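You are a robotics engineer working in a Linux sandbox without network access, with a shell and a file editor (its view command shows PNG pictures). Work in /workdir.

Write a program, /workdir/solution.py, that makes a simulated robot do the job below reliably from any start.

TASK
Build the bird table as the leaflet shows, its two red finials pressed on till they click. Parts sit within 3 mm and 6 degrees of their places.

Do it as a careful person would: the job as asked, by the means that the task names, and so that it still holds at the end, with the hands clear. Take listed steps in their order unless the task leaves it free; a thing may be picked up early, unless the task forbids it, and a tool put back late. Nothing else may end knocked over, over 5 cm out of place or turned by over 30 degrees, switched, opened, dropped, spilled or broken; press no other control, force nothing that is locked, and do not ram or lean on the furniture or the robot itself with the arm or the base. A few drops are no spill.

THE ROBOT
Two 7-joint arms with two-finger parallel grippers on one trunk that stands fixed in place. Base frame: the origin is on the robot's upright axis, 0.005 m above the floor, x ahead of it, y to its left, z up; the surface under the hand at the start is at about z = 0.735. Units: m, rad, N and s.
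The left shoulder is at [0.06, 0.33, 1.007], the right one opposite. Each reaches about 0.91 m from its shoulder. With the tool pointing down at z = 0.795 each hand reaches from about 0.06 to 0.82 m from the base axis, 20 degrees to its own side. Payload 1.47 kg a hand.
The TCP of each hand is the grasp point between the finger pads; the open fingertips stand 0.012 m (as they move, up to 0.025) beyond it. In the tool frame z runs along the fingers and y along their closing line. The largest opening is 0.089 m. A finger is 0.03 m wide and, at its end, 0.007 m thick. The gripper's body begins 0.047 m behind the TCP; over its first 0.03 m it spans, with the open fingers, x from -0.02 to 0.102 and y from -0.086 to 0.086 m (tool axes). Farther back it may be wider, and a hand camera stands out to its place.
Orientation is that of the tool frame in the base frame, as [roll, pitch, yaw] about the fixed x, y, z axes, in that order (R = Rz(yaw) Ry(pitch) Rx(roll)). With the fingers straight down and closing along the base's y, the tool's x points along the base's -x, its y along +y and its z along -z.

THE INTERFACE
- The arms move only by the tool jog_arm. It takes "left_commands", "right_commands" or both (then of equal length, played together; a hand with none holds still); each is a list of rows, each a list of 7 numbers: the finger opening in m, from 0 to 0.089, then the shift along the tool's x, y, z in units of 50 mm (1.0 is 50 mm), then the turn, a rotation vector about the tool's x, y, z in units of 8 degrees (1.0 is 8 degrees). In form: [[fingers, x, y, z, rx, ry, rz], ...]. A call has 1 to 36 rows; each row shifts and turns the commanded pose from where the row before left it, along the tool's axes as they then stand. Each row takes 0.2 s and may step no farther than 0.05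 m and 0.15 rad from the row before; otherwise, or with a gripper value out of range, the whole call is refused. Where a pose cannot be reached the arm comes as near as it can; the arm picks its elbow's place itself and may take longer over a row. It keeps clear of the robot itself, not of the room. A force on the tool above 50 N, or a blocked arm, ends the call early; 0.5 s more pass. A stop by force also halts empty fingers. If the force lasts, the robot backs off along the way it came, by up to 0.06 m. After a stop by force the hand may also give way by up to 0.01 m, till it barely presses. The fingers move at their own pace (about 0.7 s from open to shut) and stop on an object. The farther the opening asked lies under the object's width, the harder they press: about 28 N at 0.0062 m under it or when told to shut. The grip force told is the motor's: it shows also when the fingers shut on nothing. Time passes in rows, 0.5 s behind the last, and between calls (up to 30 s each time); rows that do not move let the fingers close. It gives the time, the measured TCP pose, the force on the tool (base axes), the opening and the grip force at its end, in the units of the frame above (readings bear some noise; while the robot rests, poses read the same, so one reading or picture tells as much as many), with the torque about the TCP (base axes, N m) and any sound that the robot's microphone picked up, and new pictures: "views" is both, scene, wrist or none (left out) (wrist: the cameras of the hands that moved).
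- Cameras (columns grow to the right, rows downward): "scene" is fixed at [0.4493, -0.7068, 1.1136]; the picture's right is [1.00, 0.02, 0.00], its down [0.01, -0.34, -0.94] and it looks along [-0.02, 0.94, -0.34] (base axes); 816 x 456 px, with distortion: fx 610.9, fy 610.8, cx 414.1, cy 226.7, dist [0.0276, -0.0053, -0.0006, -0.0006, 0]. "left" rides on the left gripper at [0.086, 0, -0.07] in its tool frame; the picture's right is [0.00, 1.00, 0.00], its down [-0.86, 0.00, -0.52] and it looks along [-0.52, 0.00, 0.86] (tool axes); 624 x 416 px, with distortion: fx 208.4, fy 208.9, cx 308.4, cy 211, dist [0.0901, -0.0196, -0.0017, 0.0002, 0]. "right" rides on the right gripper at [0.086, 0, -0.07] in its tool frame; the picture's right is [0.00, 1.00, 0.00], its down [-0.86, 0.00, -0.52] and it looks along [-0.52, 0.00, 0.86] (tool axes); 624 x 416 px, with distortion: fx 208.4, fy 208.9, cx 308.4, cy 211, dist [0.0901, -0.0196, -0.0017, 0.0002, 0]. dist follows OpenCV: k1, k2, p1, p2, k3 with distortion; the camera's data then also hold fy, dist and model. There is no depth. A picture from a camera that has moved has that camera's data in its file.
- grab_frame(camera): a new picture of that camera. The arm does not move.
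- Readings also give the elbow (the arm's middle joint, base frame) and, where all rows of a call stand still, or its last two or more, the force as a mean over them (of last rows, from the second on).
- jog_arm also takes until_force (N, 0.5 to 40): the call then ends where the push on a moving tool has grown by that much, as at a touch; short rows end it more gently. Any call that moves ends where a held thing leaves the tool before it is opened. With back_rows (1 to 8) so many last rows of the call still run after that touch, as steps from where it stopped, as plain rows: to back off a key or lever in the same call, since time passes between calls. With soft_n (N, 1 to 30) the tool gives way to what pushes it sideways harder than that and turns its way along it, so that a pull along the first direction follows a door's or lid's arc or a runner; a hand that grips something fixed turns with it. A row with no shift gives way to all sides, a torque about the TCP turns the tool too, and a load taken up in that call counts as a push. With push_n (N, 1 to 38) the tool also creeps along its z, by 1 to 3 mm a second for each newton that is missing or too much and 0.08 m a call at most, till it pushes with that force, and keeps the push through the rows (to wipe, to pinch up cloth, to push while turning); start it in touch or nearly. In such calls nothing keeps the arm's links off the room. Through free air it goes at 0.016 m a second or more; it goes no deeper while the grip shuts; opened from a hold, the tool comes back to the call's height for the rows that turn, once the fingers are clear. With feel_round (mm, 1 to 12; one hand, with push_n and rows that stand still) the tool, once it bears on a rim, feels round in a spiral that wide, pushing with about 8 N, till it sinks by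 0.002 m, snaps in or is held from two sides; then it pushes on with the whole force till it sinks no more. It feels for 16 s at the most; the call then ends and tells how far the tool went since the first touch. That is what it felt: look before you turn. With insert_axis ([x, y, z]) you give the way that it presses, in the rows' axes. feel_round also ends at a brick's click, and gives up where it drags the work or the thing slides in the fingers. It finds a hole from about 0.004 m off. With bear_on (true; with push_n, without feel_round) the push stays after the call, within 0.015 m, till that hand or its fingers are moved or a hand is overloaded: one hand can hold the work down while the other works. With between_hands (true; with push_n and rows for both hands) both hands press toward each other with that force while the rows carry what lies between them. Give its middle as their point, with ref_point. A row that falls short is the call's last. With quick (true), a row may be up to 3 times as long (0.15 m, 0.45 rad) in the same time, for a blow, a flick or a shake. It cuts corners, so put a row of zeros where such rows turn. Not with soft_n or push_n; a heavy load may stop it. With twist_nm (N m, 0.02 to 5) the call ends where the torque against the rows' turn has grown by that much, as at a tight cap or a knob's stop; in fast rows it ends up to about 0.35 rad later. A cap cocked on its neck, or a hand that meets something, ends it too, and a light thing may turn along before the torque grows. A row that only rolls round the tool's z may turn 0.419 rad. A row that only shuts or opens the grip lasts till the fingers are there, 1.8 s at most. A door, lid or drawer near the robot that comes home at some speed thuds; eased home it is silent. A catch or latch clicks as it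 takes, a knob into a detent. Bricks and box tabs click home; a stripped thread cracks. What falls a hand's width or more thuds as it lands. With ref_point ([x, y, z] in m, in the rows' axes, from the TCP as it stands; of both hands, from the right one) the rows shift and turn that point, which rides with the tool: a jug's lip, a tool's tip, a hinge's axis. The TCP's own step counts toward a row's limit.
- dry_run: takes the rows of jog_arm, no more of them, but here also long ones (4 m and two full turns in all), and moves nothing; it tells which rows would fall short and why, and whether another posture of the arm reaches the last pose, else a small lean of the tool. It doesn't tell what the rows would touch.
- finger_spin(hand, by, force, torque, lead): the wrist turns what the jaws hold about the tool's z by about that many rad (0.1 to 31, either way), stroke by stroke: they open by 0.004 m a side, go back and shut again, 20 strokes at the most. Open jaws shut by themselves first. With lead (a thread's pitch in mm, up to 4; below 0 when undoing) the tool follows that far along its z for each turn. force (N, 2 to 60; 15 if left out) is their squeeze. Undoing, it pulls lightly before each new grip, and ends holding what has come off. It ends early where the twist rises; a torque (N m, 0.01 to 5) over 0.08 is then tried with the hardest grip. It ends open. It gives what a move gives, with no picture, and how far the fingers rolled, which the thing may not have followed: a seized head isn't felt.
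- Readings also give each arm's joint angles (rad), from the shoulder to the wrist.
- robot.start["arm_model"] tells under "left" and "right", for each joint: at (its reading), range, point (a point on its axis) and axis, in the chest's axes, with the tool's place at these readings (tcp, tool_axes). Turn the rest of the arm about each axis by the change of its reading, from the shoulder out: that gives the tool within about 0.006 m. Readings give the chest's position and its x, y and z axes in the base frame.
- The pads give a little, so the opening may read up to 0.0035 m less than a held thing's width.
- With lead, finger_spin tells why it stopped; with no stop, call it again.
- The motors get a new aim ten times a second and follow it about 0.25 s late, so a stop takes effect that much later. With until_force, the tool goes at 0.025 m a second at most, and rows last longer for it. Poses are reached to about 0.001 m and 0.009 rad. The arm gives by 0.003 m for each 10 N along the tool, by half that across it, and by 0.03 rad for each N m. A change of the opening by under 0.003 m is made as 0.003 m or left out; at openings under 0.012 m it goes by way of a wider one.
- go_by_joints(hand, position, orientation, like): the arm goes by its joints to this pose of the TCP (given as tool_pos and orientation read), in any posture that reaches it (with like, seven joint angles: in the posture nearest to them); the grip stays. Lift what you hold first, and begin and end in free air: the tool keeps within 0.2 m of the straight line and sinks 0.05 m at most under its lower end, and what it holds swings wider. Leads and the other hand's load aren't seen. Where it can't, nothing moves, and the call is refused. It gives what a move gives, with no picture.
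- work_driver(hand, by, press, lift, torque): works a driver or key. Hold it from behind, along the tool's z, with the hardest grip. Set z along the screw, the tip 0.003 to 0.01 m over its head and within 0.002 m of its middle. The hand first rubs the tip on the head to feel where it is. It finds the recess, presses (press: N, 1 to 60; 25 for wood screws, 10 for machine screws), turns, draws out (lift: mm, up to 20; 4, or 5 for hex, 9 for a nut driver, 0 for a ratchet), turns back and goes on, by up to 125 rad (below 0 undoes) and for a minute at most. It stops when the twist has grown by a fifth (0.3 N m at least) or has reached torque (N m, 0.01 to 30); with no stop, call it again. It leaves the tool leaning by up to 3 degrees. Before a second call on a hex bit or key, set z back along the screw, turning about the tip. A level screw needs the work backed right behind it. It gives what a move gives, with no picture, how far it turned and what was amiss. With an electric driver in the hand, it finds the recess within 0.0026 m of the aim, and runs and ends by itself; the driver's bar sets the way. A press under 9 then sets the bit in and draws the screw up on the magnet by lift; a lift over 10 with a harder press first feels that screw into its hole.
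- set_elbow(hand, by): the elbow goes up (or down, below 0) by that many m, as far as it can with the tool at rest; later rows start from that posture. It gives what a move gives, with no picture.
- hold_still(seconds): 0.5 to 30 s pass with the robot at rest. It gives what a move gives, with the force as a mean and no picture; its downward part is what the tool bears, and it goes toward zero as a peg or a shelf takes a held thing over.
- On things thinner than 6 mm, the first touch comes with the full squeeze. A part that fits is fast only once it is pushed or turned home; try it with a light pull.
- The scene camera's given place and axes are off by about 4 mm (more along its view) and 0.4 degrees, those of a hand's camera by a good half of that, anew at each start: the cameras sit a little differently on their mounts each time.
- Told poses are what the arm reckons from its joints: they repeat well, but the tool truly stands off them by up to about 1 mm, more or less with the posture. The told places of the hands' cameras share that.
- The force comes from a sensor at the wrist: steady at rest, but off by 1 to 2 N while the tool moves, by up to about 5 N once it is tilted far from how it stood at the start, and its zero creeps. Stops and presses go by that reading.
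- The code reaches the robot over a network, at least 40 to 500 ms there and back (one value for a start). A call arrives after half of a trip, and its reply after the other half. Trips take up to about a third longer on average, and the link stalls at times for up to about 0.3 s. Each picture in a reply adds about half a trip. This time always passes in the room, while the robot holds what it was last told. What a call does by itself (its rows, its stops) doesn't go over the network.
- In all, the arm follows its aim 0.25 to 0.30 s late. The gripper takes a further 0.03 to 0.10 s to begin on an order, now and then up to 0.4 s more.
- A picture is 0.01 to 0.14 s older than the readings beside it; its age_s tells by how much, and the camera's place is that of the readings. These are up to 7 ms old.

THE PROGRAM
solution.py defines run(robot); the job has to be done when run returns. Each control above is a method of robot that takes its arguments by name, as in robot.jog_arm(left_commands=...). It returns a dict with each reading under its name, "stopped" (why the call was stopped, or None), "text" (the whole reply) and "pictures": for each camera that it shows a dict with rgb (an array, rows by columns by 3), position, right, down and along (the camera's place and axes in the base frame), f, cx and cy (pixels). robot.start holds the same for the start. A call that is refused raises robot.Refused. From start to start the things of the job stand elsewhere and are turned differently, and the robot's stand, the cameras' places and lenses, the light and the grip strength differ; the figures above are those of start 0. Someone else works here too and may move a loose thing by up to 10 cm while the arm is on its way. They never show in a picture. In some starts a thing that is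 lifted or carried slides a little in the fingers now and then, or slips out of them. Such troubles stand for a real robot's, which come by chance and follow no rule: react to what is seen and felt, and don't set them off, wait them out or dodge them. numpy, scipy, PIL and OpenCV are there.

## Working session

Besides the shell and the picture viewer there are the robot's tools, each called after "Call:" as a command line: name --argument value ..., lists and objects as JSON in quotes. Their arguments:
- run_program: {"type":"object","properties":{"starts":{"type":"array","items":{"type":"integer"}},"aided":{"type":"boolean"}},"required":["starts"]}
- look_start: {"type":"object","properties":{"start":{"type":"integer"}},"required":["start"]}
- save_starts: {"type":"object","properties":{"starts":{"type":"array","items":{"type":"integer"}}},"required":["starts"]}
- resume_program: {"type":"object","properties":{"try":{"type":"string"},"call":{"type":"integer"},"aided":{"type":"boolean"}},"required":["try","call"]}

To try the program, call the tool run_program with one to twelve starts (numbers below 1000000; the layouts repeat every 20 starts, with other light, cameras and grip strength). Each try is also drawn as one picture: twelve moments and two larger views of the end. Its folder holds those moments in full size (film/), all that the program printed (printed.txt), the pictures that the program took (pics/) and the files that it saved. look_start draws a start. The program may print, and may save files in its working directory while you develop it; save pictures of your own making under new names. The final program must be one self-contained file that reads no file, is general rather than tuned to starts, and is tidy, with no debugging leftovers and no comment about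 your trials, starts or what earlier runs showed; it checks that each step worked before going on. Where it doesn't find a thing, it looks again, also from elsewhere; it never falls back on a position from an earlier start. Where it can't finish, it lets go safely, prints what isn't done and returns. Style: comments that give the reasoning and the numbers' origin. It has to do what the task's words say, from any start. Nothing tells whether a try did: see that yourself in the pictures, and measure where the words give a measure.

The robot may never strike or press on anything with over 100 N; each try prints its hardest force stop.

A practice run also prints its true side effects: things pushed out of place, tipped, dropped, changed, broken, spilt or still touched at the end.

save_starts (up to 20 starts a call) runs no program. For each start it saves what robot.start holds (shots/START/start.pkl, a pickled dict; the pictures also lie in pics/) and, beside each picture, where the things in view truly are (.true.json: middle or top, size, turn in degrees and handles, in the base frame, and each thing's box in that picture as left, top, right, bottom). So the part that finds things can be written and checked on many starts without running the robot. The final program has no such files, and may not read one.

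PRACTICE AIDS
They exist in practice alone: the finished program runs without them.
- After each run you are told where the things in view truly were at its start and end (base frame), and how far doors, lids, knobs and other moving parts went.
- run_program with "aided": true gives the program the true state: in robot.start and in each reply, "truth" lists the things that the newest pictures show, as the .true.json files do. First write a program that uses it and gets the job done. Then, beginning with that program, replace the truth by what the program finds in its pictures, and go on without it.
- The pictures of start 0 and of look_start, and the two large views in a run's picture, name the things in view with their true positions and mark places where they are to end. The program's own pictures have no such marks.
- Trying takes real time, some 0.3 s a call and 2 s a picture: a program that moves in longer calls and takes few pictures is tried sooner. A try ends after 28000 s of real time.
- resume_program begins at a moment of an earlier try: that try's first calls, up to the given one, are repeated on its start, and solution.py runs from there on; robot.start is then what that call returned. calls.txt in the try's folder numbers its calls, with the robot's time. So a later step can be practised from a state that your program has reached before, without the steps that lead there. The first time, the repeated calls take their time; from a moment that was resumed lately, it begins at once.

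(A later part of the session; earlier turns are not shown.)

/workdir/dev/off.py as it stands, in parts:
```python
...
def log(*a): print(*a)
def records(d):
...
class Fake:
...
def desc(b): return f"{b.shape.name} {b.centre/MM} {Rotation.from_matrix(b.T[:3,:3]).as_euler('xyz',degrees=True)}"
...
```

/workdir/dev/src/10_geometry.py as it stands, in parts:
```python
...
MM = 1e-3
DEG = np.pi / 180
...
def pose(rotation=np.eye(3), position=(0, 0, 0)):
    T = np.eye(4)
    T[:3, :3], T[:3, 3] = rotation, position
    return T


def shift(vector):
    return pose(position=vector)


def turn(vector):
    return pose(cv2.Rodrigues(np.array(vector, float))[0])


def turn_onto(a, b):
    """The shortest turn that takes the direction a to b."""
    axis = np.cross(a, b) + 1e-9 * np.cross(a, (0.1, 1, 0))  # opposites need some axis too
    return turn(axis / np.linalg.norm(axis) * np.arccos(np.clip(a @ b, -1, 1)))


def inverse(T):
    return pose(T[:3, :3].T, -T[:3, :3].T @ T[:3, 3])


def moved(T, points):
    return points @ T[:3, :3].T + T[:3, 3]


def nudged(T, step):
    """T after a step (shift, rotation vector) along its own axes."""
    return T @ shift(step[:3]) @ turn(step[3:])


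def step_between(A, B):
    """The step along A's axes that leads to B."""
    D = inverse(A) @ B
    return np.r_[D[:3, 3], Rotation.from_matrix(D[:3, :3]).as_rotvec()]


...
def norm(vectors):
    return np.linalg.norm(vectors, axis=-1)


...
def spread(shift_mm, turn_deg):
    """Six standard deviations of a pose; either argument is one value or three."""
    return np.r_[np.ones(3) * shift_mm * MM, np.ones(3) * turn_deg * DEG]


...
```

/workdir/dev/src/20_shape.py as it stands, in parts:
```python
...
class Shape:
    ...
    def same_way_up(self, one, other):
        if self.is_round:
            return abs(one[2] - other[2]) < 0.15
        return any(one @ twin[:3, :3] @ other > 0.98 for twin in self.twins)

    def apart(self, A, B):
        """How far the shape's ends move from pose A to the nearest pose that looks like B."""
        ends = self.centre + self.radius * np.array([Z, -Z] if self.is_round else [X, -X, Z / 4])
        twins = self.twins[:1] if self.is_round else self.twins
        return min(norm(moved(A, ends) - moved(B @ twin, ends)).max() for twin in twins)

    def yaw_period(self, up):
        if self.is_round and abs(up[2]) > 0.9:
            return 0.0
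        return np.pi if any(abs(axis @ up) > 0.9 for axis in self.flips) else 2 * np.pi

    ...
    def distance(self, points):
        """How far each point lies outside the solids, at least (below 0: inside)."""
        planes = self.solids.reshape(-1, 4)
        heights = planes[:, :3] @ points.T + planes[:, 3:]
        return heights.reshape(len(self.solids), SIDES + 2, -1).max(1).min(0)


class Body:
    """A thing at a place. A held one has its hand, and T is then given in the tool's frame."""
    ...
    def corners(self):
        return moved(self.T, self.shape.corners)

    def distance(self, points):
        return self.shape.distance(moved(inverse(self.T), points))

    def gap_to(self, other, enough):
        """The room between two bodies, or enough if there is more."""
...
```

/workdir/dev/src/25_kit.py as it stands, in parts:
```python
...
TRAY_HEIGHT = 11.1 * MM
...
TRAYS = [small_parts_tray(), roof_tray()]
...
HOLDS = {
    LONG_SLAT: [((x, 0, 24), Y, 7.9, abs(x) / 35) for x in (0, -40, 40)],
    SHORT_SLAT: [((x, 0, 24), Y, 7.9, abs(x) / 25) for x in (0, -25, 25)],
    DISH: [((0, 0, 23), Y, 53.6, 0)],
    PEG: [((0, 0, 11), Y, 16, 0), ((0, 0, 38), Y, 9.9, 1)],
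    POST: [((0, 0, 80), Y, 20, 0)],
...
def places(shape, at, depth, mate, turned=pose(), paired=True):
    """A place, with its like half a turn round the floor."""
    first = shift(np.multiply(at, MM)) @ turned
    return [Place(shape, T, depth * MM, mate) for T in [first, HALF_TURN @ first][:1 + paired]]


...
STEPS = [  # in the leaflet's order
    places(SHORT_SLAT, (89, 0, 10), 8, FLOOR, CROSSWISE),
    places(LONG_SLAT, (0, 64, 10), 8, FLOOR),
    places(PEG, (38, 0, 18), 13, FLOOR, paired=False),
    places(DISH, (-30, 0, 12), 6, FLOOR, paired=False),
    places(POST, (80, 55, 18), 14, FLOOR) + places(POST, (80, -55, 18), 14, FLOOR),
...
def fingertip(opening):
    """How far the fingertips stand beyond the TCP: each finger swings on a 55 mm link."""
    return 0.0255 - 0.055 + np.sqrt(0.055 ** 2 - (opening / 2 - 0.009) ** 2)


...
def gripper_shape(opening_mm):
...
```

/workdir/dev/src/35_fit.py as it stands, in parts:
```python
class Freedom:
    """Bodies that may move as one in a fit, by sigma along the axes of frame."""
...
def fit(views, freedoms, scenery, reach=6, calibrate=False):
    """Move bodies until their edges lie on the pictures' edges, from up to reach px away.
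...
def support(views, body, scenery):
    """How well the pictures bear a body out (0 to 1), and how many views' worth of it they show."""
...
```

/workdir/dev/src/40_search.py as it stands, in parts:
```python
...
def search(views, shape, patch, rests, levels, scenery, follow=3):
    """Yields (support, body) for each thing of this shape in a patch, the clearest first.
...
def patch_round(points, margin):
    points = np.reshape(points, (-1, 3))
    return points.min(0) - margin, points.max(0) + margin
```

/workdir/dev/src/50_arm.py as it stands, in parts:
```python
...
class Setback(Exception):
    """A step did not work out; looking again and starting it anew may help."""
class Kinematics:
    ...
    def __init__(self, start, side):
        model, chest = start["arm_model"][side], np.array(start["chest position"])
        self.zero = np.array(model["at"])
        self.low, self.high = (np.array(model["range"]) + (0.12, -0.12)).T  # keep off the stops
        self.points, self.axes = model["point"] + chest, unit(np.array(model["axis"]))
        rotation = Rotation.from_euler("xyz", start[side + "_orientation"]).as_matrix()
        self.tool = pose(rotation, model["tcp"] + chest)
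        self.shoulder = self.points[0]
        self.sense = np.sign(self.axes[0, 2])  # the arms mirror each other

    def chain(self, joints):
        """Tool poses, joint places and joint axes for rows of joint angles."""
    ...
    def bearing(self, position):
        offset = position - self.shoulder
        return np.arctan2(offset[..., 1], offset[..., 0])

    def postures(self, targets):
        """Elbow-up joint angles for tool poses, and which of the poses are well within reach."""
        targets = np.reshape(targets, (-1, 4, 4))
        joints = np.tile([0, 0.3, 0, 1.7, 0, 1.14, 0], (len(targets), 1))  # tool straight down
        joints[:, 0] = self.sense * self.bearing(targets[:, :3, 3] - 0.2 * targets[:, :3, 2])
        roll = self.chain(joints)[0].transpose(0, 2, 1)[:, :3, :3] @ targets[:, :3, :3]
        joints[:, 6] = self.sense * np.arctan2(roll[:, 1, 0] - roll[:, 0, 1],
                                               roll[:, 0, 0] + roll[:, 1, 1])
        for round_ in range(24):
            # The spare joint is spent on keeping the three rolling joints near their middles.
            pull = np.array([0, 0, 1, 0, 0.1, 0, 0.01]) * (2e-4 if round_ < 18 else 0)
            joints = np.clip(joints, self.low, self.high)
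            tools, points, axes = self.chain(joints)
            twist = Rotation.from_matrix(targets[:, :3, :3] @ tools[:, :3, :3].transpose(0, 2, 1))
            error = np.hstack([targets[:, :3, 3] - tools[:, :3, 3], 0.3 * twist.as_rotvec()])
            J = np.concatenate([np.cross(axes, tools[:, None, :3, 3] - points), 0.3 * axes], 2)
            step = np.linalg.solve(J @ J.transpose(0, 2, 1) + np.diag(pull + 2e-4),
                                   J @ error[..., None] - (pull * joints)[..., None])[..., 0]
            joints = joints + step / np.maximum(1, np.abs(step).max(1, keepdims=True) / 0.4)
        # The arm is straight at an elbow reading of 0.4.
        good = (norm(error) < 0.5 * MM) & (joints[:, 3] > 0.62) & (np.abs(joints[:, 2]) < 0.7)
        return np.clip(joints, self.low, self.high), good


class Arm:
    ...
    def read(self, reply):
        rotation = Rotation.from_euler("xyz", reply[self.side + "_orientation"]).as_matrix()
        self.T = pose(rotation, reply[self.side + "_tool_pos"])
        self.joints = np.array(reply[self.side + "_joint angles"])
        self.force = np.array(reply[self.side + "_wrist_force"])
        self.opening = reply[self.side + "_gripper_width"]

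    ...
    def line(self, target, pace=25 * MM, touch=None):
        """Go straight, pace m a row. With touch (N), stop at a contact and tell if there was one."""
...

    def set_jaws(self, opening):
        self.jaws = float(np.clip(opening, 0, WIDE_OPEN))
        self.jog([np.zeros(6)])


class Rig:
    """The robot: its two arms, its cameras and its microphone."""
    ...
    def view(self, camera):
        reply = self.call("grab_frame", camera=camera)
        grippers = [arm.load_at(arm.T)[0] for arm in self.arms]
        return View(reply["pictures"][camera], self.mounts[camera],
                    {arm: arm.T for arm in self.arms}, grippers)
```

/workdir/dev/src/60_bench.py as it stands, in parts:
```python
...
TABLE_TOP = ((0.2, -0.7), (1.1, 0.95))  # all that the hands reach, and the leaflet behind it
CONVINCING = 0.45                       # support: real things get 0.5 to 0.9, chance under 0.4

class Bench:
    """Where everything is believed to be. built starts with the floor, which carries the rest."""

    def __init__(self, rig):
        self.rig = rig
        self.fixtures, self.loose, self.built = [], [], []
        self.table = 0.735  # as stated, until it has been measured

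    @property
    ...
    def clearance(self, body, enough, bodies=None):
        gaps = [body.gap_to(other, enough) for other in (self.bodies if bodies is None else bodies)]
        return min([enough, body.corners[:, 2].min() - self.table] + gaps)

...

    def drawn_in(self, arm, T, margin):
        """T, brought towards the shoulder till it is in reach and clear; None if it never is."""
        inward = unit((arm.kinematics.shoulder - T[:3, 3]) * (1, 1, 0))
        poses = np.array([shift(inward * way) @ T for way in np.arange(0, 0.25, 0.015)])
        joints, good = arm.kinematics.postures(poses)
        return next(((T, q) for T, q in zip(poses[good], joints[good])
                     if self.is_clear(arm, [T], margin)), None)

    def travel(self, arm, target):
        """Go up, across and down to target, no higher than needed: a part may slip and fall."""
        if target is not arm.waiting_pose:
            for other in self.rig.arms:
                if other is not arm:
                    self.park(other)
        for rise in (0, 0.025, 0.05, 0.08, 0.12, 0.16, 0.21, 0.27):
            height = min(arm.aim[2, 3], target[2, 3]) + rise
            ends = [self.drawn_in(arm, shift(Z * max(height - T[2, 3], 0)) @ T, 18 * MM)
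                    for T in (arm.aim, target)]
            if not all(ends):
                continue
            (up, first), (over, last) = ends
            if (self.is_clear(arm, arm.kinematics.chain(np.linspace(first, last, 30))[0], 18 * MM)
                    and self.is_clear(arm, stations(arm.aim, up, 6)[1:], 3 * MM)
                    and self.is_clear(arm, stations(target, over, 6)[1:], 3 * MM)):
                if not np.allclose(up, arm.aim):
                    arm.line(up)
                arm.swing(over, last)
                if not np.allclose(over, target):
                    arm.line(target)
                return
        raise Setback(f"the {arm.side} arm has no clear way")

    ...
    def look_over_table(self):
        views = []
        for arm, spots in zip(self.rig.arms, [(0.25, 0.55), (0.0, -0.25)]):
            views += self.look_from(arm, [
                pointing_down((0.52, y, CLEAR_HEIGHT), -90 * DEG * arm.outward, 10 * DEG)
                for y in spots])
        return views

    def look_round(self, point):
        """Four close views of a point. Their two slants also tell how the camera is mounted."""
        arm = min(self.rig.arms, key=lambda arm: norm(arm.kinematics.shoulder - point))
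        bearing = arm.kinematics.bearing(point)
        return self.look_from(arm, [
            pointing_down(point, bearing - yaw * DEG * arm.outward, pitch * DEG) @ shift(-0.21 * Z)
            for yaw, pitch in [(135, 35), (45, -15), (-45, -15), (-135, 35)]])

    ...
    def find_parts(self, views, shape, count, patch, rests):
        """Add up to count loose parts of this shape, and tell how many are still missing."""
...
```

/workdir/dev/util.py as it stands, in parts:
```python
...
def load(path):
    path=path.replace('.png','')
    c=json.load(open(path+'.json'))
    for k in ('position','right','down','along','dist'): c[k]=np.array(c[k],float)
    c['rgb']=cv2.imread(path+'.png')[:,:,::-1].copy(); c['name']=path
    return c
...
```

Call:
run_program --starts '[33,34,35,36,37,38,39]'

```text
start 33: the program ran to its end; ended at 116 s after 43 calls; force stops 0; side effects: none; picture: runs/008_start33/film.png
truly, at the start (base frame, m): bird table floor middle [0.575, 0.303, 0.739], turned 8.0 degrees; long rim slat middle [0.369, 0.04, 0.756], turned -79.0 degrees; short rim slat middle [0.413, -0.099, 0.756], turned 107.0 degrees; long rim slat middle [0.411, 0.049, 0.756], turned -79.0 degrees; short rim slat middle [0.437, -0.086, 0.756], turned -79.0 degrees; blue seed dish middle [0.519, -0.096, 0.754], turned -48.0 degrees; apple peg middle [0.585, -0.113, 0.778], turned -79.0 degrees; turned post middle [0.34, 0.435, 0.807], turned -76.0 degrees; turned post middle [0.408, 0.452, 0.807], turned -76.0 degrees; turned post middle [0.476, 0.469, 0.807], turned -76.0 degrees; turned post middle [0.543, 0.486, 0.807], turned -76.0 degrees; wall plate beam middle [0.558, 0.045, 0.749], turned -79.0 degrees; bird table gable middle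 [0.457, 0.047, 0.763], turned 11.0 degrees; green roof panel middle [0.299, 0.596, 0.751], turned 101.0 degrees; wall plate beam middle [0.607, 0.054, 0.749], turned -79.0 degrees; bird table gable middle [0.506, 0.057, 0.763], turned 11.0 degrees
truly, at the end (base frame, m): bird table floor middle [0.575, 0.303, 0.739], turned 8.0 degrees; long rim slat middle [0.369, 0.04, 0.756], turned -79.0 degrees; short rim slat middle [0.413, -0.099, 0.756], turned 107.0 degrees; long rim slat middle [0.411, 0.049, 0.756], turned -79.0 degrees; short rim slat middle [0.437, -0.086, 0.756], turned -79.0 degrees; blue seed dish middle [0.519, -0.096, 0.754], turned -48.0 degrees; apple peg middle [0.585, -0.113, 0.778], turned -79.0 degrees; turned post middle [0.34, 0.435, 0.807], turned -76.0 degrees; turned post middle [0.408, 0.452, 0.807], turned -76.0 degrees; turned post middle [0.476, 0.469, 0.807], turned -76.0 degrees; turned post middle [0.543, 0.486, 0.807], turned -76.0 degrees; wall plate beam middle [0.558, 0.045, 0.749], turned -79.0 degrees; bird table gable middle [0.457, 0.047, 0.763], turned 11.0 degrees; green roof panel middle [0.299, 0.596, 0.751], turned 101.0 degrees; wall plate beam middle [0.607, 0.054, 0.749], turned -79.0 degrees; bird table gable middle [0.506, 0.057, 0.763], turned 11.0 degrees

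start 34: the program crashed; ended at 0 s after 3 calls; force stops 0; side effects: none; picture: runs/008_start34/film.png
truly, at the start (base frame, m): bird table floor middle [0.592, -0.011, 0.75], turned 31.0 degrees; long rim slat middle [0.378, -0.211, 0.767], turned -95.0 degrees; short rim slat middle [0.366, -0.347, 0.767], turned -95.0 degrees; long rim slat middle [0.421, -0.214, 0.767], turned -95.0 degrees; short rim slat middle [0.409, -0.351, 0.767], turned -95.0 degrees; blue seed dish middle [0.474, -0.415, 0.765], turned 38.0 degrees; apple peg middle [0.544, -0.418, 0.788], turned -95.0 degrees; turned post middle [0.438, 0.194, 0.818], turned -92.0 degrees; turned post middle [0.508, 0.191, 0.818], turned -92.0 degrees; turned post middle [0.578, 0.188, 0.818], turned -92.0 degrees; turned post middle [0.648, 0.185, 0.818], turned -92.0 degrees; wall plate beam middle [0.562, -0.259, 0.76], turned -95.0 degrees; bird table gable middle [0.465, -0.228, 0.773], turned -5.0 degrees; green roof panel middle [0.453, 0.354, 0.762], turned -92.0 degrees; wall plate beam middle [0.612, -0.263, 0.76], turned -95.0 degrees; bird table gable middle [0.515, -0.233, 0.773], turned -5.0 degrees
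truly, at the end (base frame, m): bird table floor middle [0.592, -0.011, 0.75], turned 31.0 degrees; long rim slat middle [0.378, -0.211, 0.767], turned -95.0 degrees; short rim slat middle [0.366, -0.347, 0.767], turned -95.0 degrees; long rim slat middle [0.421, -0.214, 0.767], turned -95.0 degrees; short rim slat middle [0.409, -0.351, 0.767], turned -95.0 degrees; blue seed dish middle [0.474, -0.415, 0.765], turned 38.0 degrees; apple peg middle [0.544, -0.418, 0.788], turned -95.0 degrees; turned post middle [0.438, 0.194, 0.818], turned -92.0 degrees; turned post middle [0.508, 0.191, 0.818], turned -92.0 degrees; turned post middle [0.578, 0.188, 0.818], turned -92.0 degrees; turned post middle [0.648, 0.185, 0.818], turned -92.0 degrees; wall plate beam middle [0.562, -0.259, 0.76], turned -95.0 degrees; bird table gable middle [0.465, -0.228, 0.773], turned -5.0 degrees; green roof panel middle [0.453, 0.354, 0.762], turned -92.0 degrees; wall plate beam middle [0.612, -0.263, 0.76], turned -95.0 degrees; bird table gable middle [0.515, -0.233, 0.773], turned -5.0 degrees
Traceback (most recent call last):
  File "solution.py", line 1267, in run
    try: _run(_REC)
         ~~~~^^^^^^
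  File "solution.py", line 1227, in run
    rig=Rig(robot); b=Bench(rig); b.survey(); dump(b,'bench'); L,R=rig.arms
                                  ~~~~~~~~^^
  File "solution.py", line 1203, in survey
    wide = [self.rig.view(camera) for camera in self.rig.mounts] + self.look_over_table()
                                                                   ~~~~~~~~~~~~~~~~~~~~^^
  File "solution.py", line 1165, in look_over_table
    views += self.look_from(arm, [
             ~~~~~~~~~~~~~~^^^^^^^
  File "solution.py", line 1156, in look_from
    self.travel(arm, stand[0])
    ~~~~~~~~~~~^^^^^^^^^^^^^^^
  File "solution.py", line 1126, in travel
    self.park(other)
    ~~~~~~~~~^^^^^^^
  File "solution.py", line 1147, in park
    self.travel(arm, arm.waiting_pose)
    ~~~~~~~~~~~^^^^^^^^^^^^^^^^^^^^^^^
  File "solution.py", line 1143, in travel
    raise Setback(f"the {arm.side} arm has no clear way")
<run_path>.Setback: the right arm has no clear way

start 35: the program ran to its end; ended at 121 s after 44 calls; force stops 0; side effects: none; picture: runs/008_start35/film.png
truly, at the start (base frame, m): bird table floor middle [0.51, 0.325, 0.751], turned -171.0 degrees; long rim slat middle [0.34, 0.071, 0.768], turned -76.0 degrees; short rim slat middle [0.374, -0.062, 0.768], turned -76.0 degrees; long rim slat middle [0.382, 0.082, 0.768], turned -76.0 degrees; short rim slat middle [0.428, -0.022, 0.768], turned 179.0 degrees; blue seed dish middle [0.491, -0.073, 0.767], turned -76.0 degrees; apple peg middle [0.565, -0.07, 0.79], turned -76.0 degrees; turned post middle [0.312, 0.47, 0.819], turned -73.0 degrees; turned post middle [0.379, 0.49, 0.819], turned -73.0 degrees; turned post middle [0.446, 0.51, 0.819], turned -73.0 degrees;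 turned post middle [0.513, 0.53, 0.819], turned -73.0 degrees; wall plate beam middle [0.529, 0.086, 0.761], turned -76.0 degrees; bird table gable middle [0.428, 0.083, 0.775], turned 14.0 degrees; green roof panel middle [0.274, 0.625, 0.763], turned -73.0 degrees; wall plate beam middle [0.578, 0.098, 0.761], turned -76.0 degrees; bird table gable middle [0.476, 0.095, 0.775], turned 14.0 degrees
truly, at the end (base frame, m): bird table floor middle [0.51, 0.325, 0.751], turned -171.0 degrees; long rim slat middle [0.34, 0.071, 0.768], turned -76.0 degrees; short rim slat middle [0.374, -0.062, 0.768], turned -76.0 degrees; long rim slat middle [0.382, 0.082, 0.768], turned -76.0 degrees; short rim slat middle [0.428, -0.022, 0.768], turned 179.0 degrees; blue seed dish middle [0.491, -0.073, 0.767], turned -76.0 degrees; apple peg middle [0.565, -0.07, 0.79], turned -76.0 degrees; turned post middle [0.312, 0.47, 0.819], turned -73.0 degrees; turned post middle [0.379, 0.49, 0.819], turned -73.0 degrees; turned post middle [0.446, 0.51, 0.819], turned -73.0 degrees; turned post middle [0.513, 0.53, 0.819], turned -73.0 degrees; wall plate beam middle [0.529, 0.086, 0.761], turned -76.0 degrees; bird table gable middle [0.428, 0.083, 0.775], turned 14.0 degrees; green roof panel middle [0.274, 0.625, 0.763], turned -73.0 degrees; wall plate beam middle [0.578, 0.098, 0.761], turned -76.0 degrees; bird table gable middle [0.476, 0.095, 0.775], turned 14.0 degrees

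start 36: the program crashed; ended at 6 s after 4 calls; force stops 0; side effects: none; picture: runs/008_start36/film.png
truly, at the start (base frame, m): bird table floor middle [0.513, 0.201, 0.741], turned 37.0 degrees; long rim slat middle [0.337, -0.035, 0.758], turned -93.0 degrees; short rim slat middle [0.331, -0.172, 0.758], turned -93.0 degrees; long rim slat middle [0.38, -0.037, 0.758], turned -93.0 degrees; short rim slat middle [0.374, -0.174, 0.758], turned -93.0 degrees; blue seed dish middle [0.44, -0.217, 0.757], turned -93.0 degrees; apple peg middle [0.512, -0.235, 0.78], turned -93.0 degrees; turned post middle [0.384, 0.396, 0.809], turned -89.0 degrees; turned post middle [0.454, 0.397, 0.809], turned -89.0 degrees; turned post middle [0.524, 0.399, 0.809], turned -89.0 degrees; turned post middle [0.594, 0.4, 0.809], turned -89.0 degrees; wall plate beam middle [0.523, -0.075, 0.751], turned -93.0 degrees; bird table gable middle [0.425, -0.049, 0.765], turned -3.0 degrees; green roof panel middle [0.389, 0.556, 0.753], turned -89.0 degrees; wall plate beam middle [0.573, -0.077, 0.751], turned -93.0 degrees; bird table gable middle [0.475, -0.051, 0.765], turned -3.0 degrees
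truly, at the end (base frame, m): bird table floor middle [0.513, 0.201, 0.741], turned 37.0 degrees; long rim slat middle [0.337, -0.035, 0.758], turned -93.0 degrees; short rim slat middle [0.331, -0.172, 0.758], turned -93.0 degrees; long rim slat middle [0.38, -0.037, 0.758], turned -93.0 degrees; short rim slat middle [0.374, -0.174, 0.758], turned -93.0 degrees; blue seed dish middle [0.44, -0.217, 0.757], turned -93.0 degrees; apple peg middle [0.512, -0.235, 0.78], turned -93.0 degrees; turned post middle [0.384, 0.396, 0.809], turned -89.0 degrees; turned post middle [0.454, 0.397, 0.809], turned -89.0 degrees; turned post middle [0.524, 0.399, 0.809], turned -89.0 degrees; turned post middle [0.594, 0.4, 0.809], turned -89.0 degrees; wall plate beam middle [0.523, -0.075, 0.751], turned -93.0 degrees; bird table gable middle [0.425, -0.049, 0.765], turned -3.0 degrees; green roof panel middle [0.389, 0.556, 0.753], turned -89.0 degrees; wall plate beam middle [0.573, -0.077, 0.751], turned -93.0 degrees; bird table gable middle [0.475, -0.051, 0.765], turned -3.0 degrees
Traceback (most recent call last):
  File "solution.py", line 1267, in run
    try: _run(_REC)
         ~~~~^^^^^^
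  File "solution.py", line 1227, in run
    rig=Rig(robot); b=Bench(rig); b.survey(); dump(b,'bench'); L,R=rig.arms
                                  ~~~~~~~~^^
  File "solution.py", line 1203, in survey
    wide = [self.rig.view(camera) for camera in self.rig.mounts] + self.look_over_table()
                                                                   ~~~~~~~~~~~~~~~~~~~~^^
  File "solution.py", line 1165, in look_over_table
    views += self.look_from(arm, [
             ~~~~~~~~~~~~~~^^^^^^^
  File "solution.py", line 1156, in look_from
    self.travel(arm, stand[0])
    ~~~~~~~~~~~^^^^^^^^^^^^^^^
  File "solution.py", line 1143, in travel
    raise Setback(f"the {arm.side} arm has no clear way")
<run_path>.Setback: the left arm has no clear way

start 37: the program ran to its end; ended at 130 s after 44 calls; force stops 0; side effects: none; picture: runs/008_start37/film.png
truly, at the start (base frame, m): bird table floor middle [0.621, 0.077, 0.744], turned 166.0 degrees; long rim slat middle [0.473, -0.116, 0.761], turned -94.0 degrees; short rim slat middle [0.464, -0.253, 0.761], turned -94.0 degrees; long rim slat middle [0.516, -0.119, 0.761], turned -94.0 degrees; short rim slat middle [0.578, -0.239, 0.761], turned -169.0 degrees; blue seed dish middle [0.572, -0.3, 0.759], turned -94.0 degrees; apple peg middle [0.643, -0.319, 0.783], turned -94.0 degrees; turned post middle [0.499, 0.251, 0.812], turned -89.0 degrees; turned post middle [0.569, 0.252, 0.812], turned -89.0 degrees; turned post middle [0.639, 0.254, 0.812], turned -89.0 degrees; turned post middle [0.709, 0.256, 0.812], turned -89.0 degrees; wall plate beam middle [0.657, -0.16, 0.754], turned -94.0 degrees; bird table gable middle [0.56, -0.132, 0.768], turned -4.0 degrees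; green roof panel middle [0.503, 0.411, 0.756], turned -89.0 degrees; wall plate beam middle [0.707, -0.163, 0.754], turned -94.0 degrees; bird table gable middle [0.61, -0.135, 0.768], turned -4.0 degrees
truly, at the end (base frame, m): bird table floor middle [0.621, 0.077, 0.744], turned 166.0 degrees; long rim slat middle [0.473, -0.116, 0.761], turned -94.0 degrees; short rim slat middle [0.464, -0.253, 0.761], turned -94.0 degrees; long rim slat middle [0.516, -0.119, 0.761], turned -94.0 degrees; short rim slat middle [0.578, -0.239, 0.761], turned -169.0 degrees; blue seed dish middle [0.572, -0.3, 0.759], turned -94.0 degrees; apple peg middle [0.643, -0.319, 0.783], turned -94.0 degrees; turned post middle [0.499, 0.251, 0.812], turned -89.0 degrees; turned post middle [0.569, 0.252, 0.812], turned -89.0 degrees; turned post middle [0.639, 0.254, 0.812], turned -89.0 degrees; turned post middle [0.709, 0.256, 0.812], turned -89.0 degrees; wall plate beam middle [0.657, -0.16, 0.754], turned -94.0 degrees; bird table gable middle [0.56, -0.132, 0.768], turned -4.0 degrees; green roof panel middle [0.503, 0.411, 0.756], turned -89.0 degrees; wall plate beam middle [0.707, -0.163, 0.754], turned -94.0 degrees; bird table gable middle [0.61, -0.135, 0.768], turned -4.0 degrees

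start 38: the program ran to its end; ended at 130 s after 44 calls; force stops 0; side effects: none; picture: runs/008_start38/film.png
truly, at the start (base frame, m): bird table floor middle [0.516, 0.15, 0.753], turned 147.0 degrees; long rim slat middle [0.321, -0.099, 0.77], turned -89.0 degrees; short rim slat middle [0.324, -0.236, 0.77], turned -89.0 degrees; long rim slat middle [0.364, -0.098, 0.77], turned -89.0 degrees; short rim slat middle [0.367, -0.235, 0.77], turned -89.0 degrees; blue seed dish middle [0.436, -0.274, 0.769], turned -89.0 degrees; apple peg middle [0.509, -0.287, 0.792], turned -89.0 degrees; turned post middle [0.384, 0.357, 0.821], turned -95.0 degrees; turned post middle [0.454, 0.351, 0.821], turned -95.0 degrees; turned post middle [0.523, 0.345, 0.821], turned -95.0 degrees; turned post middle [0.593, 0.339, 0.821], turned -95.0 degrees; wall plate beam middle [0.509, -0.127, 0.763], turned -89.0 degrees; bird table gable middle [0.41, -0.107, 0.777], turned 1.0 degrees; green roof panel middle [0.406, 0.516, 0.765], turned -95.0 degrees; wall plate beam middle [0.559, -0.126, 0.763], turned -89.0 degrees; bird table gable middle [0.463, -0.071, 0.777], turned -179.0 degrees
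truly, at the end (base frame, m): bird table floor middle [0.516, 0.15, 0.753], turned 147.0 degrees; long rim slat middle [0.321, -0.099, 0.77], turned -89.0 degrees; short rim slat middle [0.324, -0.236, 0.77], turned -89.0 degrees; long rim slat middle [0.364, -0.098, 0.77], turned -89.0 degrees; short rim slat middle [0.367, -0.235, 0.77], turned -89.0 degrees; blue seed dish middle [0.436, -0.274, 0.769], turned -89.0 degrees; apple peg middle [0.509, -0.287, 0.792], turned -89.0 degrees; turned post middle [0.384, 0.357, 0.821], turned -95.0 degrees; turned post middle [0.454, 0.351, 0.821], turned -95.0 degrees; turned post middle [0.523, 0.345, 0.821], turned -95.0 degrees; turned post middle [0.593, 0.339, 0.821], turned -95.0 degrees; wall plate beam middle [0.509, -0.127, 0.763], turned -89.0 degrees; bird table gable middle [0.41, -0.107, 0.777], turned 1.0 degrees; green roof panel middle [0.406, 0.516, 0.765], turned -95.0 degrees; wall plate beam middle [0.559, -0.126, 0.763], turned -89.0 degrees; bird table gable middle [0.463, -0.071, 0.777], turned -179.0 degrees

start 39: the program ran to its end; ended at 114 s after 45 calls; force stops 0; side effects: none; picture: runs/008_start39/film.png
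truly, at the start (base frame, m): bird table floor middle [0.643, 0.196, 0.739], turned 115.0 degrees; long rim slat middle [0.453, -0.07, 0.756], turned -77.0 degrees; short rim slat middle [0.484, -0.204, 0.756], turned -77.0 degrees; long rim slat middle [0.495, -0.061, 0.756], turned -77.0 degrees; short rim slat middle [0.526, -0.194, 0.756], turned -77.0 degrees; blue seed dish middle [0.596, -0.226, 0.755], turned -72.0 degrees; apple peg middle [0.674, -0.216, 0.778], turned -77.0 degrees; turned post middle [0.386, 0.317, 0.807], turned -77.0 degrees; turned post middle [0.454, 0.332, 0.807], turned -77.0 degrees; turned post middle [0.523, 0.348, 0.807], turned -77.0 degrees; turned post middle [0.591, 0.364, 0.807], turned -77.0 degrees; wall plate beam middle [0.642, -0.059, 0.749], turned -77.0 degrees; bird table gable middle [0.523, -0.028, 0.763], turned 17.0 degrees; green roof panel middle [0.358, 0.474, 0.751], turned -77.0 degrees; wall plate beam middle [0.691, -0.048, 0.749], turned -77.0 degrees; bird table gable middle [0.589, -0.049, 0.763], turned 13.0 degrees
truly, at the end (base frame, m): bird table floor middle [0.643, 0.196, 0.74], turned 115.0 degrees; long rim slat middle [0.453, -0.07, 0.756], turned -77.0 degrees; short rim slat middle [0.484, -0.204, 0.756], turned -77.0 degrees; long rim slat middle [0.495, -0.061, 0.756], turned -77.0 degrees; short rim slat middle [0.526, -0.194, 0.756], turned -77.0 degrees; blue seed dish middle [0.596, -0.226, 0.755], turned -72.0 degrees; apple peg middle [0.674, -0.216, 0.778], turned -77.0 degrees; turned post middle [0.386, 0.317, 0.807], turned -77.0 degrees; turned post middle [0.454, 0.332, 0.807], turned -77.0 degrees; turned post middle [0.523, 0.348, 0.807], turned -77.0 degrees;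 turned post middle [0.591, 0.364, 0.807], turned -77.0 degrees; wall plate beam middle [0.642, -0.059, 0.749], turned -77.0 degrees; bird table gable middle [0.523, -0.028, 0.763], turned 17.0 degrees; green roof panel middle [0.358, 0.474, 0.751], turned -77.0 degrees; wall plate beam middle [0.691, -0.048, 0.749], turned -77.0 degrees; bird table gable middle [0.589, -0.049, 0.763], turned 13.0 degrees
```

```bash
cd /workdir/runs; for d in 008_start{33,35,37,38,39}; do echo == $d; grep found $d/log.txt | awk '{printf "%s ",$3}'; echo; grep -v found $d/log.txt | sed 's/array//g'; done
```

```text
== 008_start33
0.5 0.59 0.48 0.8 0.68 0.66 0.67 0.67 0.87 0.85 0.73 0.71 0.64 0.65 0.64 0.66 0.82 0.81 0.85 0.81 0.7 0.69 0.79 0.64 
[30] [0.66, 0.32, 0.41, 0.36]
[30] [0.26, 0.17, 0.58, 0.42]
[30] table 0.7297506201390879 {'scene': ([-6.09, -2.34, -2.6 , -0.56,  0.16, -0.13]), 'left': ([ 3.53,  0.46,  1.96,  0.  ,  0.05, -0.09]), 'right': ([ 0.18,  0.41, -1.61, -0.17,  0.05, -0.11])}
[30] 20
[35] touch left 24.91440717179183 [-0.1  0.   0.5]
[41] touch right 26.250101145918524 [ 0.  -0.1  0.5]
[43] wall 181 in calls 88 cpu 42
== 008_start35
0.51 0.66 0.5 0.87 0.74 0.67 0.66 0.57 0.74 0.68 0.62 0.58 0.61 0.6 0.6 0.53 0.67 0.62 0.7 0.57 0.6 0.52 0.62 0.56 
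[30] [0.61, 0.26, 0.37, 0.39]
[30] [0.24, 0.18, 0.58, 0.4]
[30] table 0.7426379336872828 {'scene': ([ 2.14,  2.66, -4.46, -0.06,  0.18,  0.02]), 'left': ([ 2.19, -1.81,  1.89,  0.26,  0.05,  0.21]), 'right': ([-1.13,  2.62, -0.38, -0.03, -0.31, -0.04])}
[30] 20
[36] touch left 25.11365639609142 [0.2 0.2 1. ]
[42] touch right 25.569760417092134 [-0.1  0.1  0.5]
[44] wall 191 in calls 94 cpu 42
== 008_start37
0.54 0.73 0.62 0.75 0.69 0.68 0.79 0.63 0.87 0.87 0.76 0.72 0.63 0.6 0.6 0.59 0.81 0.8 0.78 0.77 0.7 0.65 0.68 0.59 
[30] [0.29, 0.67, 0.36, 0.4]
[30] [0.43, 0.18, 0.59, 0.42]
[30] table 0.7347017854226628 {'scene': ([-1.39,  1.28, -3.47,  0.02,  0.12, -0.14]), 'left': ([ 0.77, -1.54,  2.65, -0.08,  0.03,  0.18]), 'right': ([-2.02,  2.54,  2.57, -0.04, -0.25, -0.18])}
[30] 20
[36] touch left 25.38576246908919 [-0.6  0.   0.8]
[42] touch right 24.450229222736542 [-0.1 -0.1  0.9]
[44] wall 181 in calls 97 cpu 43
== 008_start38
0.7 0.73 0.66 0.74 0.64 0.63 0.74 0.65 0.86 0.85 0.72 0.69 0.63 0.61 0.62 0.6 0.81 0.81 0.8 0.78 0.72 0.71 0.79 0.65 
[30] [0.65, 0.31, 0.41, 0.36]
[30] [0.27, 0.35, 0.45, 0.7]
[30] table 0.7440071726426618 {'scene': ([ 0.92, -3.53,  1.08,  0.03, -0.29, -0.2 ]), 'left': ([ 0.19,  0.29,  0.04, -0.11, -0.02,  0.02]), 'right': ([ 0.35,  1.82, -3.13, -0.09,  0.08, -0.04])}
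[30] 20
[36] touch left 25.391432309566643 [-0.2  0.1  0. ]
[42] touch right 24.960808527542564 [ 0.1 -0.1  0.3]
[44] wall 193 in calls 97 cpu 41
== 008_start39
0.61 0.66 0.57 0.77 0.68 0.66 0.78 0.63 0.84 0.8 0.68 0.67 0.63 0.58 0.55 0.57 0.77 0.72 0.71 0.69 0.71 0.69 0.66 0.61 
[31] [0.56, 0.29, 0.39, 0.36]
[31] [0.27, 0.18, 0.57, 0.42]
[31] table 0.730741390511982 {'scene': ([-0.89, -3.14,  1.  , -0.12, -0.11, -0.13]), 'left': ([ 2.2 ,  2.19, -0.52,  0.14, -0.15, -0.16]), 'right': ([ 0.73, -0.87,  4.61, -0.15, -0.18,  0.03])}
[31] 20
[37] touch left 24.57856325885588 [ 0.4 -0.1  0.3]
[43] touch right 24.27299951492423 [0.  0.4 0.1]
[45] wall 189 in calls 89 cpu 45
```

```bash
cd /workdir/dev; python - <<'EOF'
p='src/50_arm.py'; s=open(p).read()
s=s.replace('''(np.array(model["range"]) + (0.12, -0.12)).T  # keep off the stops''','''np.transpose(model["range"])''')
s=s.replace('''    def postures(self, targets):
        """Elbow-up joint angles for tool poses, and which of the poses are well within reach."""
        targets = np.reshape(targets, (-1, 4, 4))
        joints = np.tile([0, 0.3, 0, 1.7, 0, 1.14, 0], (len(targets), 1))  # tool straight down
        joints[:, 0] = self.sense * self.bearing(targets[:, :3, 3] - 0.2 * targets[:, :3, 2])
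        roll = self.chain(joints)[0].transpose(0, 2, 1)[:, :3, :3] @ targets[:, :3, :3]
        joints[:, 6] = self.sense * np.arctan2(roll[:, 1, 0] - roll[:, 0, 1],
                                               roll[:, 0, 0] + roll[:, 1, 1])
''','''    def rough_postures(self, targets):
        joints = np.tile([0, 0.3, 0, 1.7, 0, 1.14, 0], (len(targets), 1))  # elbow up, tool down
        joints[:, 0] = self.sense * self.bearing(targets[:, :3, 3] - 0.2 * targets[:, :3, 2])
        roll = self.chain(joints)[0].transpose(0, 2, 1)[:, :3, :3] @ targets[:, :3, :3]
        joints[:, 6] = self.sense * np.arctan2(roll[:, 1, 0] - roll[:, 0, 1],
                                               roll[:, 0, 0] + roll[:, 1, 1])
        return joints

    def postures(self, targets, near=None):
        """Joint angles for tool poses (elbow up, or near given ones), and which are in reach."""
        joints = self.rough_postures(targets) if near is None else np.tile(near, (len(targets), 1))
''')
s=s.replace('''        good = (norm(error) < 0.5 * MM) & (joints[:, 3] > 0.62) & (np.abs(joints[:, 2]) < 0.7)
        return np.clip(joints, self.low, self.high), good
''','''        return np.clip(joints, self.low, self.high), (norm(error) < 0.5 * MM) & (joints[:, 3] > 0.6)

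    def strain(self, targets):
        """A cost for each pose, growing as the arm stretches or a joint nears its stop."""
        joints, good = self.postures(targets)
        room = np.minimum(joints - self.low, self.high - joints).min(1)
        good &= (joints[:, 3] > 0.8) & (room > 0.2) & (np.abs(joints[:, 2]) < 0.7)
        cost = 3 * np.maximum(1.15 - joints[:, 3], 0) + 3 * np.maximum(0.5 - room, 0)
        return np.where(good, cost, np.inf)
''')
s=s.replace('''    def set_jaws(self''','''    def settle(self, target):
        """The joints stick by up to half a mm, so aim off by whatever the readings show is left."""
        for _ in range(4):
            miss = step_between(self.T, target)
            if np.all(np.abs(miss) < spread(0.2, 0.12)):
                break
            self.line(nudged(self.aim, miss))
            log("   settle", miss / spread(1, 1), step_between(self.T, target) / spread(1, 1))  # dev

    def set_jaws(self''')
open(p,'w').write(s)

p='src/60_bench.py'; s=open(p).read()
s=s.replace("def drawn_in(self, arm, T, margin):","def drawn_in(self, arm, T, margin, near=None):").replace("arm.kinematics.postures(poses)","arm.kinematics.postures(poses, near)")
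s=s.replace('''18 * MM)
                    for T in (arm.aim, target)]''','''18 * MM, near)
                    for T, near in ((arm.aim, arm.joints), (target, None))]''')
s=s.rstrip('\n')+'''

    def recover(self, shape, near):
        """Find a part that is not where it was: first round that place, then all over the table."""
        views = self.look_round(np.r_[near[:2], self.table]) + [self.rig.view("scene")]
        if self.find_parts(views, shape, 1, patch_round(near, 0.2), shape.rests):
            views += self.look_over_table()
            for body in self.fixtures[:2] + self.built[:1]:
                views += self.look_round(body.centre)
            if self.find_parts(views, shape, 1, TABLE_TOP, shape.rests):
                raise Setback(f"a {shape.name} is nowhere to be seen")

    # -- keeping up to date ---------------------------------------------------

    def confirm(self, view, part):
        """Check that a part and its neighbours are still there, and refine their places."""
        for body in sorted(self.loose, key=lambda body: body is not part):
            if body.gap_to(part, 0.1) == 0.1 or support([view], body, self.bodies)[1] < 0.4:
                continue
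            fit([view], [Freedom([body], spread((2, 2, 0.2), (0.2, 0.2, 2)))], self.bodies, 4)
            agreement = support([view], body, self.bodies)[0]
            if body is part or agreement < 0.5: log("  confirm", round(agreement, 2), desc(body))  # dev
            if body is part or agreement < CONVINCING:
                # A long part that was slid along itself still fits fairly, so look for better.
                others = [other for other in self.bodies if other is not body]
                rest, level = turn_onto(body.T[2, :3], Z), body.corners[:, 2].min()
                rival = next(search([view], body.shape, patch_round(body.centre, 0.12), [rest],
                                    [level], others), (0, body))
                shifted = (rival[0] > max(agreement + 0.05, CONVINCING)
                           and body.shape.apart(body.T, rival[1].T) > 3 * MM)
                if shifted or agreement < (0.4 if body is part else 0.2):
                    log("  rival", round(rival[0], 2), desc(rival[1]))  # dev
                    self.loose.remove(body)
                    raise Missing(body)

    def follow_floor(self, view):
        """Refine the place of all that is built; the floor slides a little under the work."""
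        freedom = Freedom(self.built, spread((3, 3, 0.1), (0.03, 0.03, 2)))
        fit([view], [freedom], self.scenery, 6)
        log("  floor", freedom.step / spread(1, 1), np.array(support([view], self.built[0], self.scenery)))  # dev

    def locate(self, place, view):
        """Where a part has to go, going by the very parts that take it."""
        self.follow_floor(view)
        goal = Body(place.shape, self.built[0].T @ place.T)
        mates = [body for body in self.built
                 if body.shape is place.mate and body.gap_to(goal, 2 * MM) < 2 * MM]
        copies = [Body(mate.shape, mate.T) for mate in mates]
        freedom = Freedom(copies, spread((1, 1, 0.2), (0.1, 0.1, 0.5)), shift(goal.centre))
        fit([view], [freedom], copies + [body for body in self.scenery if body not in mates], 3)
        log("  mates", len(mates), freedom.step / spread(1, 1))  # dev
        return copies[0].T @ inverse(mates[0].T) @ goal.T


'''
s=s.replace('''class Bench:''','''class Missing(Setback):
    """A part is no longer where it was believed to be."""

    def __init__(self, body):
        super().__init__(f"a {body.shape.name} has moved")
        self.shape, self.near = body.shape, body.centre


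class Bench:''')
open(p,'w').write(s)
EOF
cat > src/70_plan.py <<'EOF'
# ----------------------------------------------------------------------------
# Choosing a hand and a grip
# ----------------------------------------------------------------------------

# Where a hold's point may lie on the 30 mm pad: so far off its middle, and from its tip.
# The spots near the corners let a slanted hand take a low part.
PAD_SPOTS = np.array([(0, 12), (0, 8), (0, 5.5), (0, 3.5), (7, 8), (-7, 8),
                      (9.5, 5.5), (-9.5, 5.5), (11.5, 3.5), (-11.5, 3.5)])
MOST_LEAN = 62 * DEG  # beyond it the wrist would be on the table
RELAY_COST = 3.0

# One carry: the tool is at start @ grip when it takes the part, at goal @ grip when it lets go.
Carry = collections.namedtuple("Carry", "cost arm part grip width opening start goal")


@functools.lru_cache(maxsize=None)
def grips_of(shape):
    """Tool poses in the part's frame for each hold, slant and pad spot; their widths and costs."""
    grips = []
    for (point, axis, width, cost), slant in itertools.product(HOLDS[shape], range(0, 360, 15)):
        frame = shift(np.multiply(point, MM)) @ turn_onto(Y, axis) @ turn(Y * slant * DEG)
        grips += [(frame @ shift((aside * MM, 0, deep * MM - fingertip(width * MM))),
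                   width * MM, cost + 5 / deep + abs(aside) / 50) for aside, deep in PAD_SPOTS]
    return [np.array(column) for column in zip(*grips)]


class Stance:
    """What each grip would cost one arm, for a part at one pose or any that looks the same."""

    def __init__(self, bench, arm, part, T):
        self.bench, self.arm, self.part = bench, arm, part
        self.obstacles = [body for body in bench.bodies if body is not part] + [Body(part.shape, T)]
        self.grips, self.widths, self.own_costs = grips_of(part.shape)
        self.poses = T @ np.array(part.shape.twins)
        tools = shift(Z * 0.015) @ self.poses @ self.grips[::len(PAD_SPOTS), None]
        lean = np.arccos(np.clip(-tools[..., 2, 2], -1, 1))
        costs = np.where(lean < MOST_LEAN, (lean / (30 * DEG)) ** 2, np.inf)
        if np.any(lean < MOST_LEAN):
            costs[lean < MOST_LEAN] += arm.kinematics.strain(tools[lean < MOST_LEAN])
        self.costs = np.repeat(costs, len(PAD_SPOTS), 0)
        self.openings = {}

    def confirm(self, grip):
        """Add the cost of crowding to a grip's best pose. It is slow, so it is done on demand."""
        key = grip, self.costs[grip].argmin()
        if key in self.openings:
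            return True
        tool = self.poses[key[1]] @ self.grips[grip]
        for slack, extra in ((10, 0), (4, 1.5)):  # mm wider than the part
            opening = round(self.widths[grip] / MM + slack)
            self.openings[key] = opening * MM
            room = min(self.bench.clearance(Body(gripper_shape(opening), tool @ shift(-Z * back)),
                                            4 * MM, self.obstacles) for back in (0, 0.03))
            if room > 1.2 * MM:
                self.costs[key] += extra + (4 - room / MM) / 4
                return False
        self.costs[key] = np.inf
        return False


def best_carry(start, goal):
    """The cheapest grip that suits two stances, or None."""
    while True:
        costs = start.costs.min(1) + goal.costs.min(1) + start.own_costs
        grip = costs.argmin()
        if costs[grip] == np.inf:
            return None
        if start.confirm(grip) and goal.confirm(grip):
            first, last = start.costs[grip].argmin(), goal.costs[grip].argmin()
            opening = min(start.openings[grip, first], goal.openings[grip, last])
            return Carry(costs[grip], start.arm, start.part, start.grips[grip], start.widths[grip],
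                         opening, start.poses[first], goal.poses[last])


def cheapest(carries):
    return min(filter(None, carries), key=lambda carry: carry.cost, default=None)


def free_spots(bench, part, rest):
    """Poses in which a part could be put down, those that both arms reach best first."""
    shape = part.shape
    others = [body for body in bench.bodies if body is not part]
    # The table's own edges are not known, but it does extend between the things on it.
    walls = ConvexHull(np.vstack([body.corners[:, :2] for body in bench.fixtures])).equations
    grid = np.mgrid[0.36:0.75:0.03, -0.3:0.4:0.03].reshape(2, -1).T
    reach = np.max([norm(grid - arm.kinematics.shoulder[:2]) for arm in bench.rig.arms], 0)
    lying = rest @ shift(-shape.centre)
    lying[2, 3] -= moved(lying, shape.skin)[:, 2].min()
    yaws = np.arange(0, max(shape.yaw_period(rest[2, :3]) - 0.1, 0.1), 30 * DEG)
    for spot, yaw in itertools.product(grid[np.argsort(reach)], yaws):
        body = Body(shape, shift(np.r_[spot, bench.table]) @ turn(Z * yaw) @ lying)
        feet = np.c_[body.corners[:, :2], np.full(len(shape.corners), bench.table + 5 * MM)]
        if any(tray.distance(feet).max() < -4 * MM for tray in bench.fixtures[:2]):
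            body.T[2, 3] += TRAY_HEIGHT
        # Raised a little, it must be as far from all else as from what it would stand on.
        if (feet[:, :2] @ walls[:, :2].T + walls[:, 2]).max() < -0.02 and all(
                bench.clearance(Body(shape, shift(Z * rise) @ body.T), rise, others) > rise - 2 * MM
                for rise in (4 * MM, 20 * MM)):
            yield body.T


def plan(bench, place):
    """The next carry towards filling a place, and whether it ends there.

    If no hand can both take the part and set it in, or if it lies too awkwardly, it is first
    put down where, and turned how, the second carry becomes easy.
    """
    arms, goal = bench.rig.arms, bench.built[0].T @ place.T
    parts = [body for body in bench.loose if body.shape is place.shape]
    starts = {(part, arm): Stance(bench, arm, part, part.T) for part in parts for arm in arms}
    goals = {(part, arm): Stance(bench, arm, part, goal) for part in parts for arm in arms}
    direct = cheapest(best_carry(starts[key], goals[key]) for key in starts)
    if direct and direct.cost < RELAY_COST + 2:
        return direct, True
    easiest = cheapest(best_carry(stance, stance) for stance in starts.values())
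    if not easiest:
        raise Setback(f"no hand can get at a {place.shape.name}")
    part, options = easiest.part, [direct]
    for rest in part.shape.rests:
        if rest[2, 2] < 1 and not part.shape.same_way_up(part.T[2, :3], rest[2, :3]):
            continue
        for T in itertools.islice(free_spots(bench, part, rest), 36):
            stops = {arm: Stance(bench, arm, part, T) for arm in arms}
            first = cheapest(best_carry(starts[part, arm], stops[arm]) for arm in arms)
            second = first and cheapest(best_carry(stops[arm], goals[part, arm]) for arm in arms)
            if second:
                options.append(first._replace(cost=(first.cost + second.cost) / 1.5 + RELAY_COST))
                if len(options) % 12 == 0:
                    break
    best = cheapest(options)
    if not best:
        raise Setback(f"no way was found to bring a {place.shape.name} to its place")
    return best, best is direct


EOF
cat >> off.py <<'EOF'
def loadbench(d,name='bench'):
    R=records(d); rig=Rig(Fake(R)); b=Bench(rig); D=pickle.load(open(glob.glob(f'/workdir/runs/{d}/{name}.pkl')[0],'rb'))
    S={s.name:s for s in list(globals().values())+TRAYS if isinstance(s,Shape)}
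    for k in D['mounts']: rig.mounts[k][:]=D['mounts'][k]
    for k in('fixtures','loose','built'): setattr(b,k,[Body(S[n],T) for n,T in D[k]])
    b.table=D['table']; return b
EOF
cat > t9.py <<'EOF'
from off import *
for d in sys.argv[1:]:
    b=loadbench(d); print('==',d)
    for step in STEPS:
        for pl in sorted(step,key=lambda p:-(b.built[0].T@p.T)[0,3]):
            for i in range(3):
                t=time.time()
                try: c,fin=plan(b,pl)
                except Setback as e: print('FAIL',e); break
                ln=[int(np.degrees(np.arccos(np.clip(-(T@c.grip)[2,2],-1,1)))) for T in(c.start,c.goal)]
                print(pl.shape.name,c.arm.side[0],'' if fin else 'RELAY',round(c.cost,1),ln,f'{time.time()-t:.1f}s',end=' | ')
                c.part.T=c.goal
                if fin: b.loose.remove(c.part); b.built.append(c.part); break
    print()
EOF
export OPENBLAS_NUM_THREADS=1; python t9.py 008_start33 008_start35 >/tmp/o1 & python t9.py 008_start37 008_start39 >/tmp/o2; wait; cat /tmp/o1 /tmp/o2
```

```text
Still running in the background as job /tmp/bash_jobs.1000/54fbca8cb915 (pid 2495).
```

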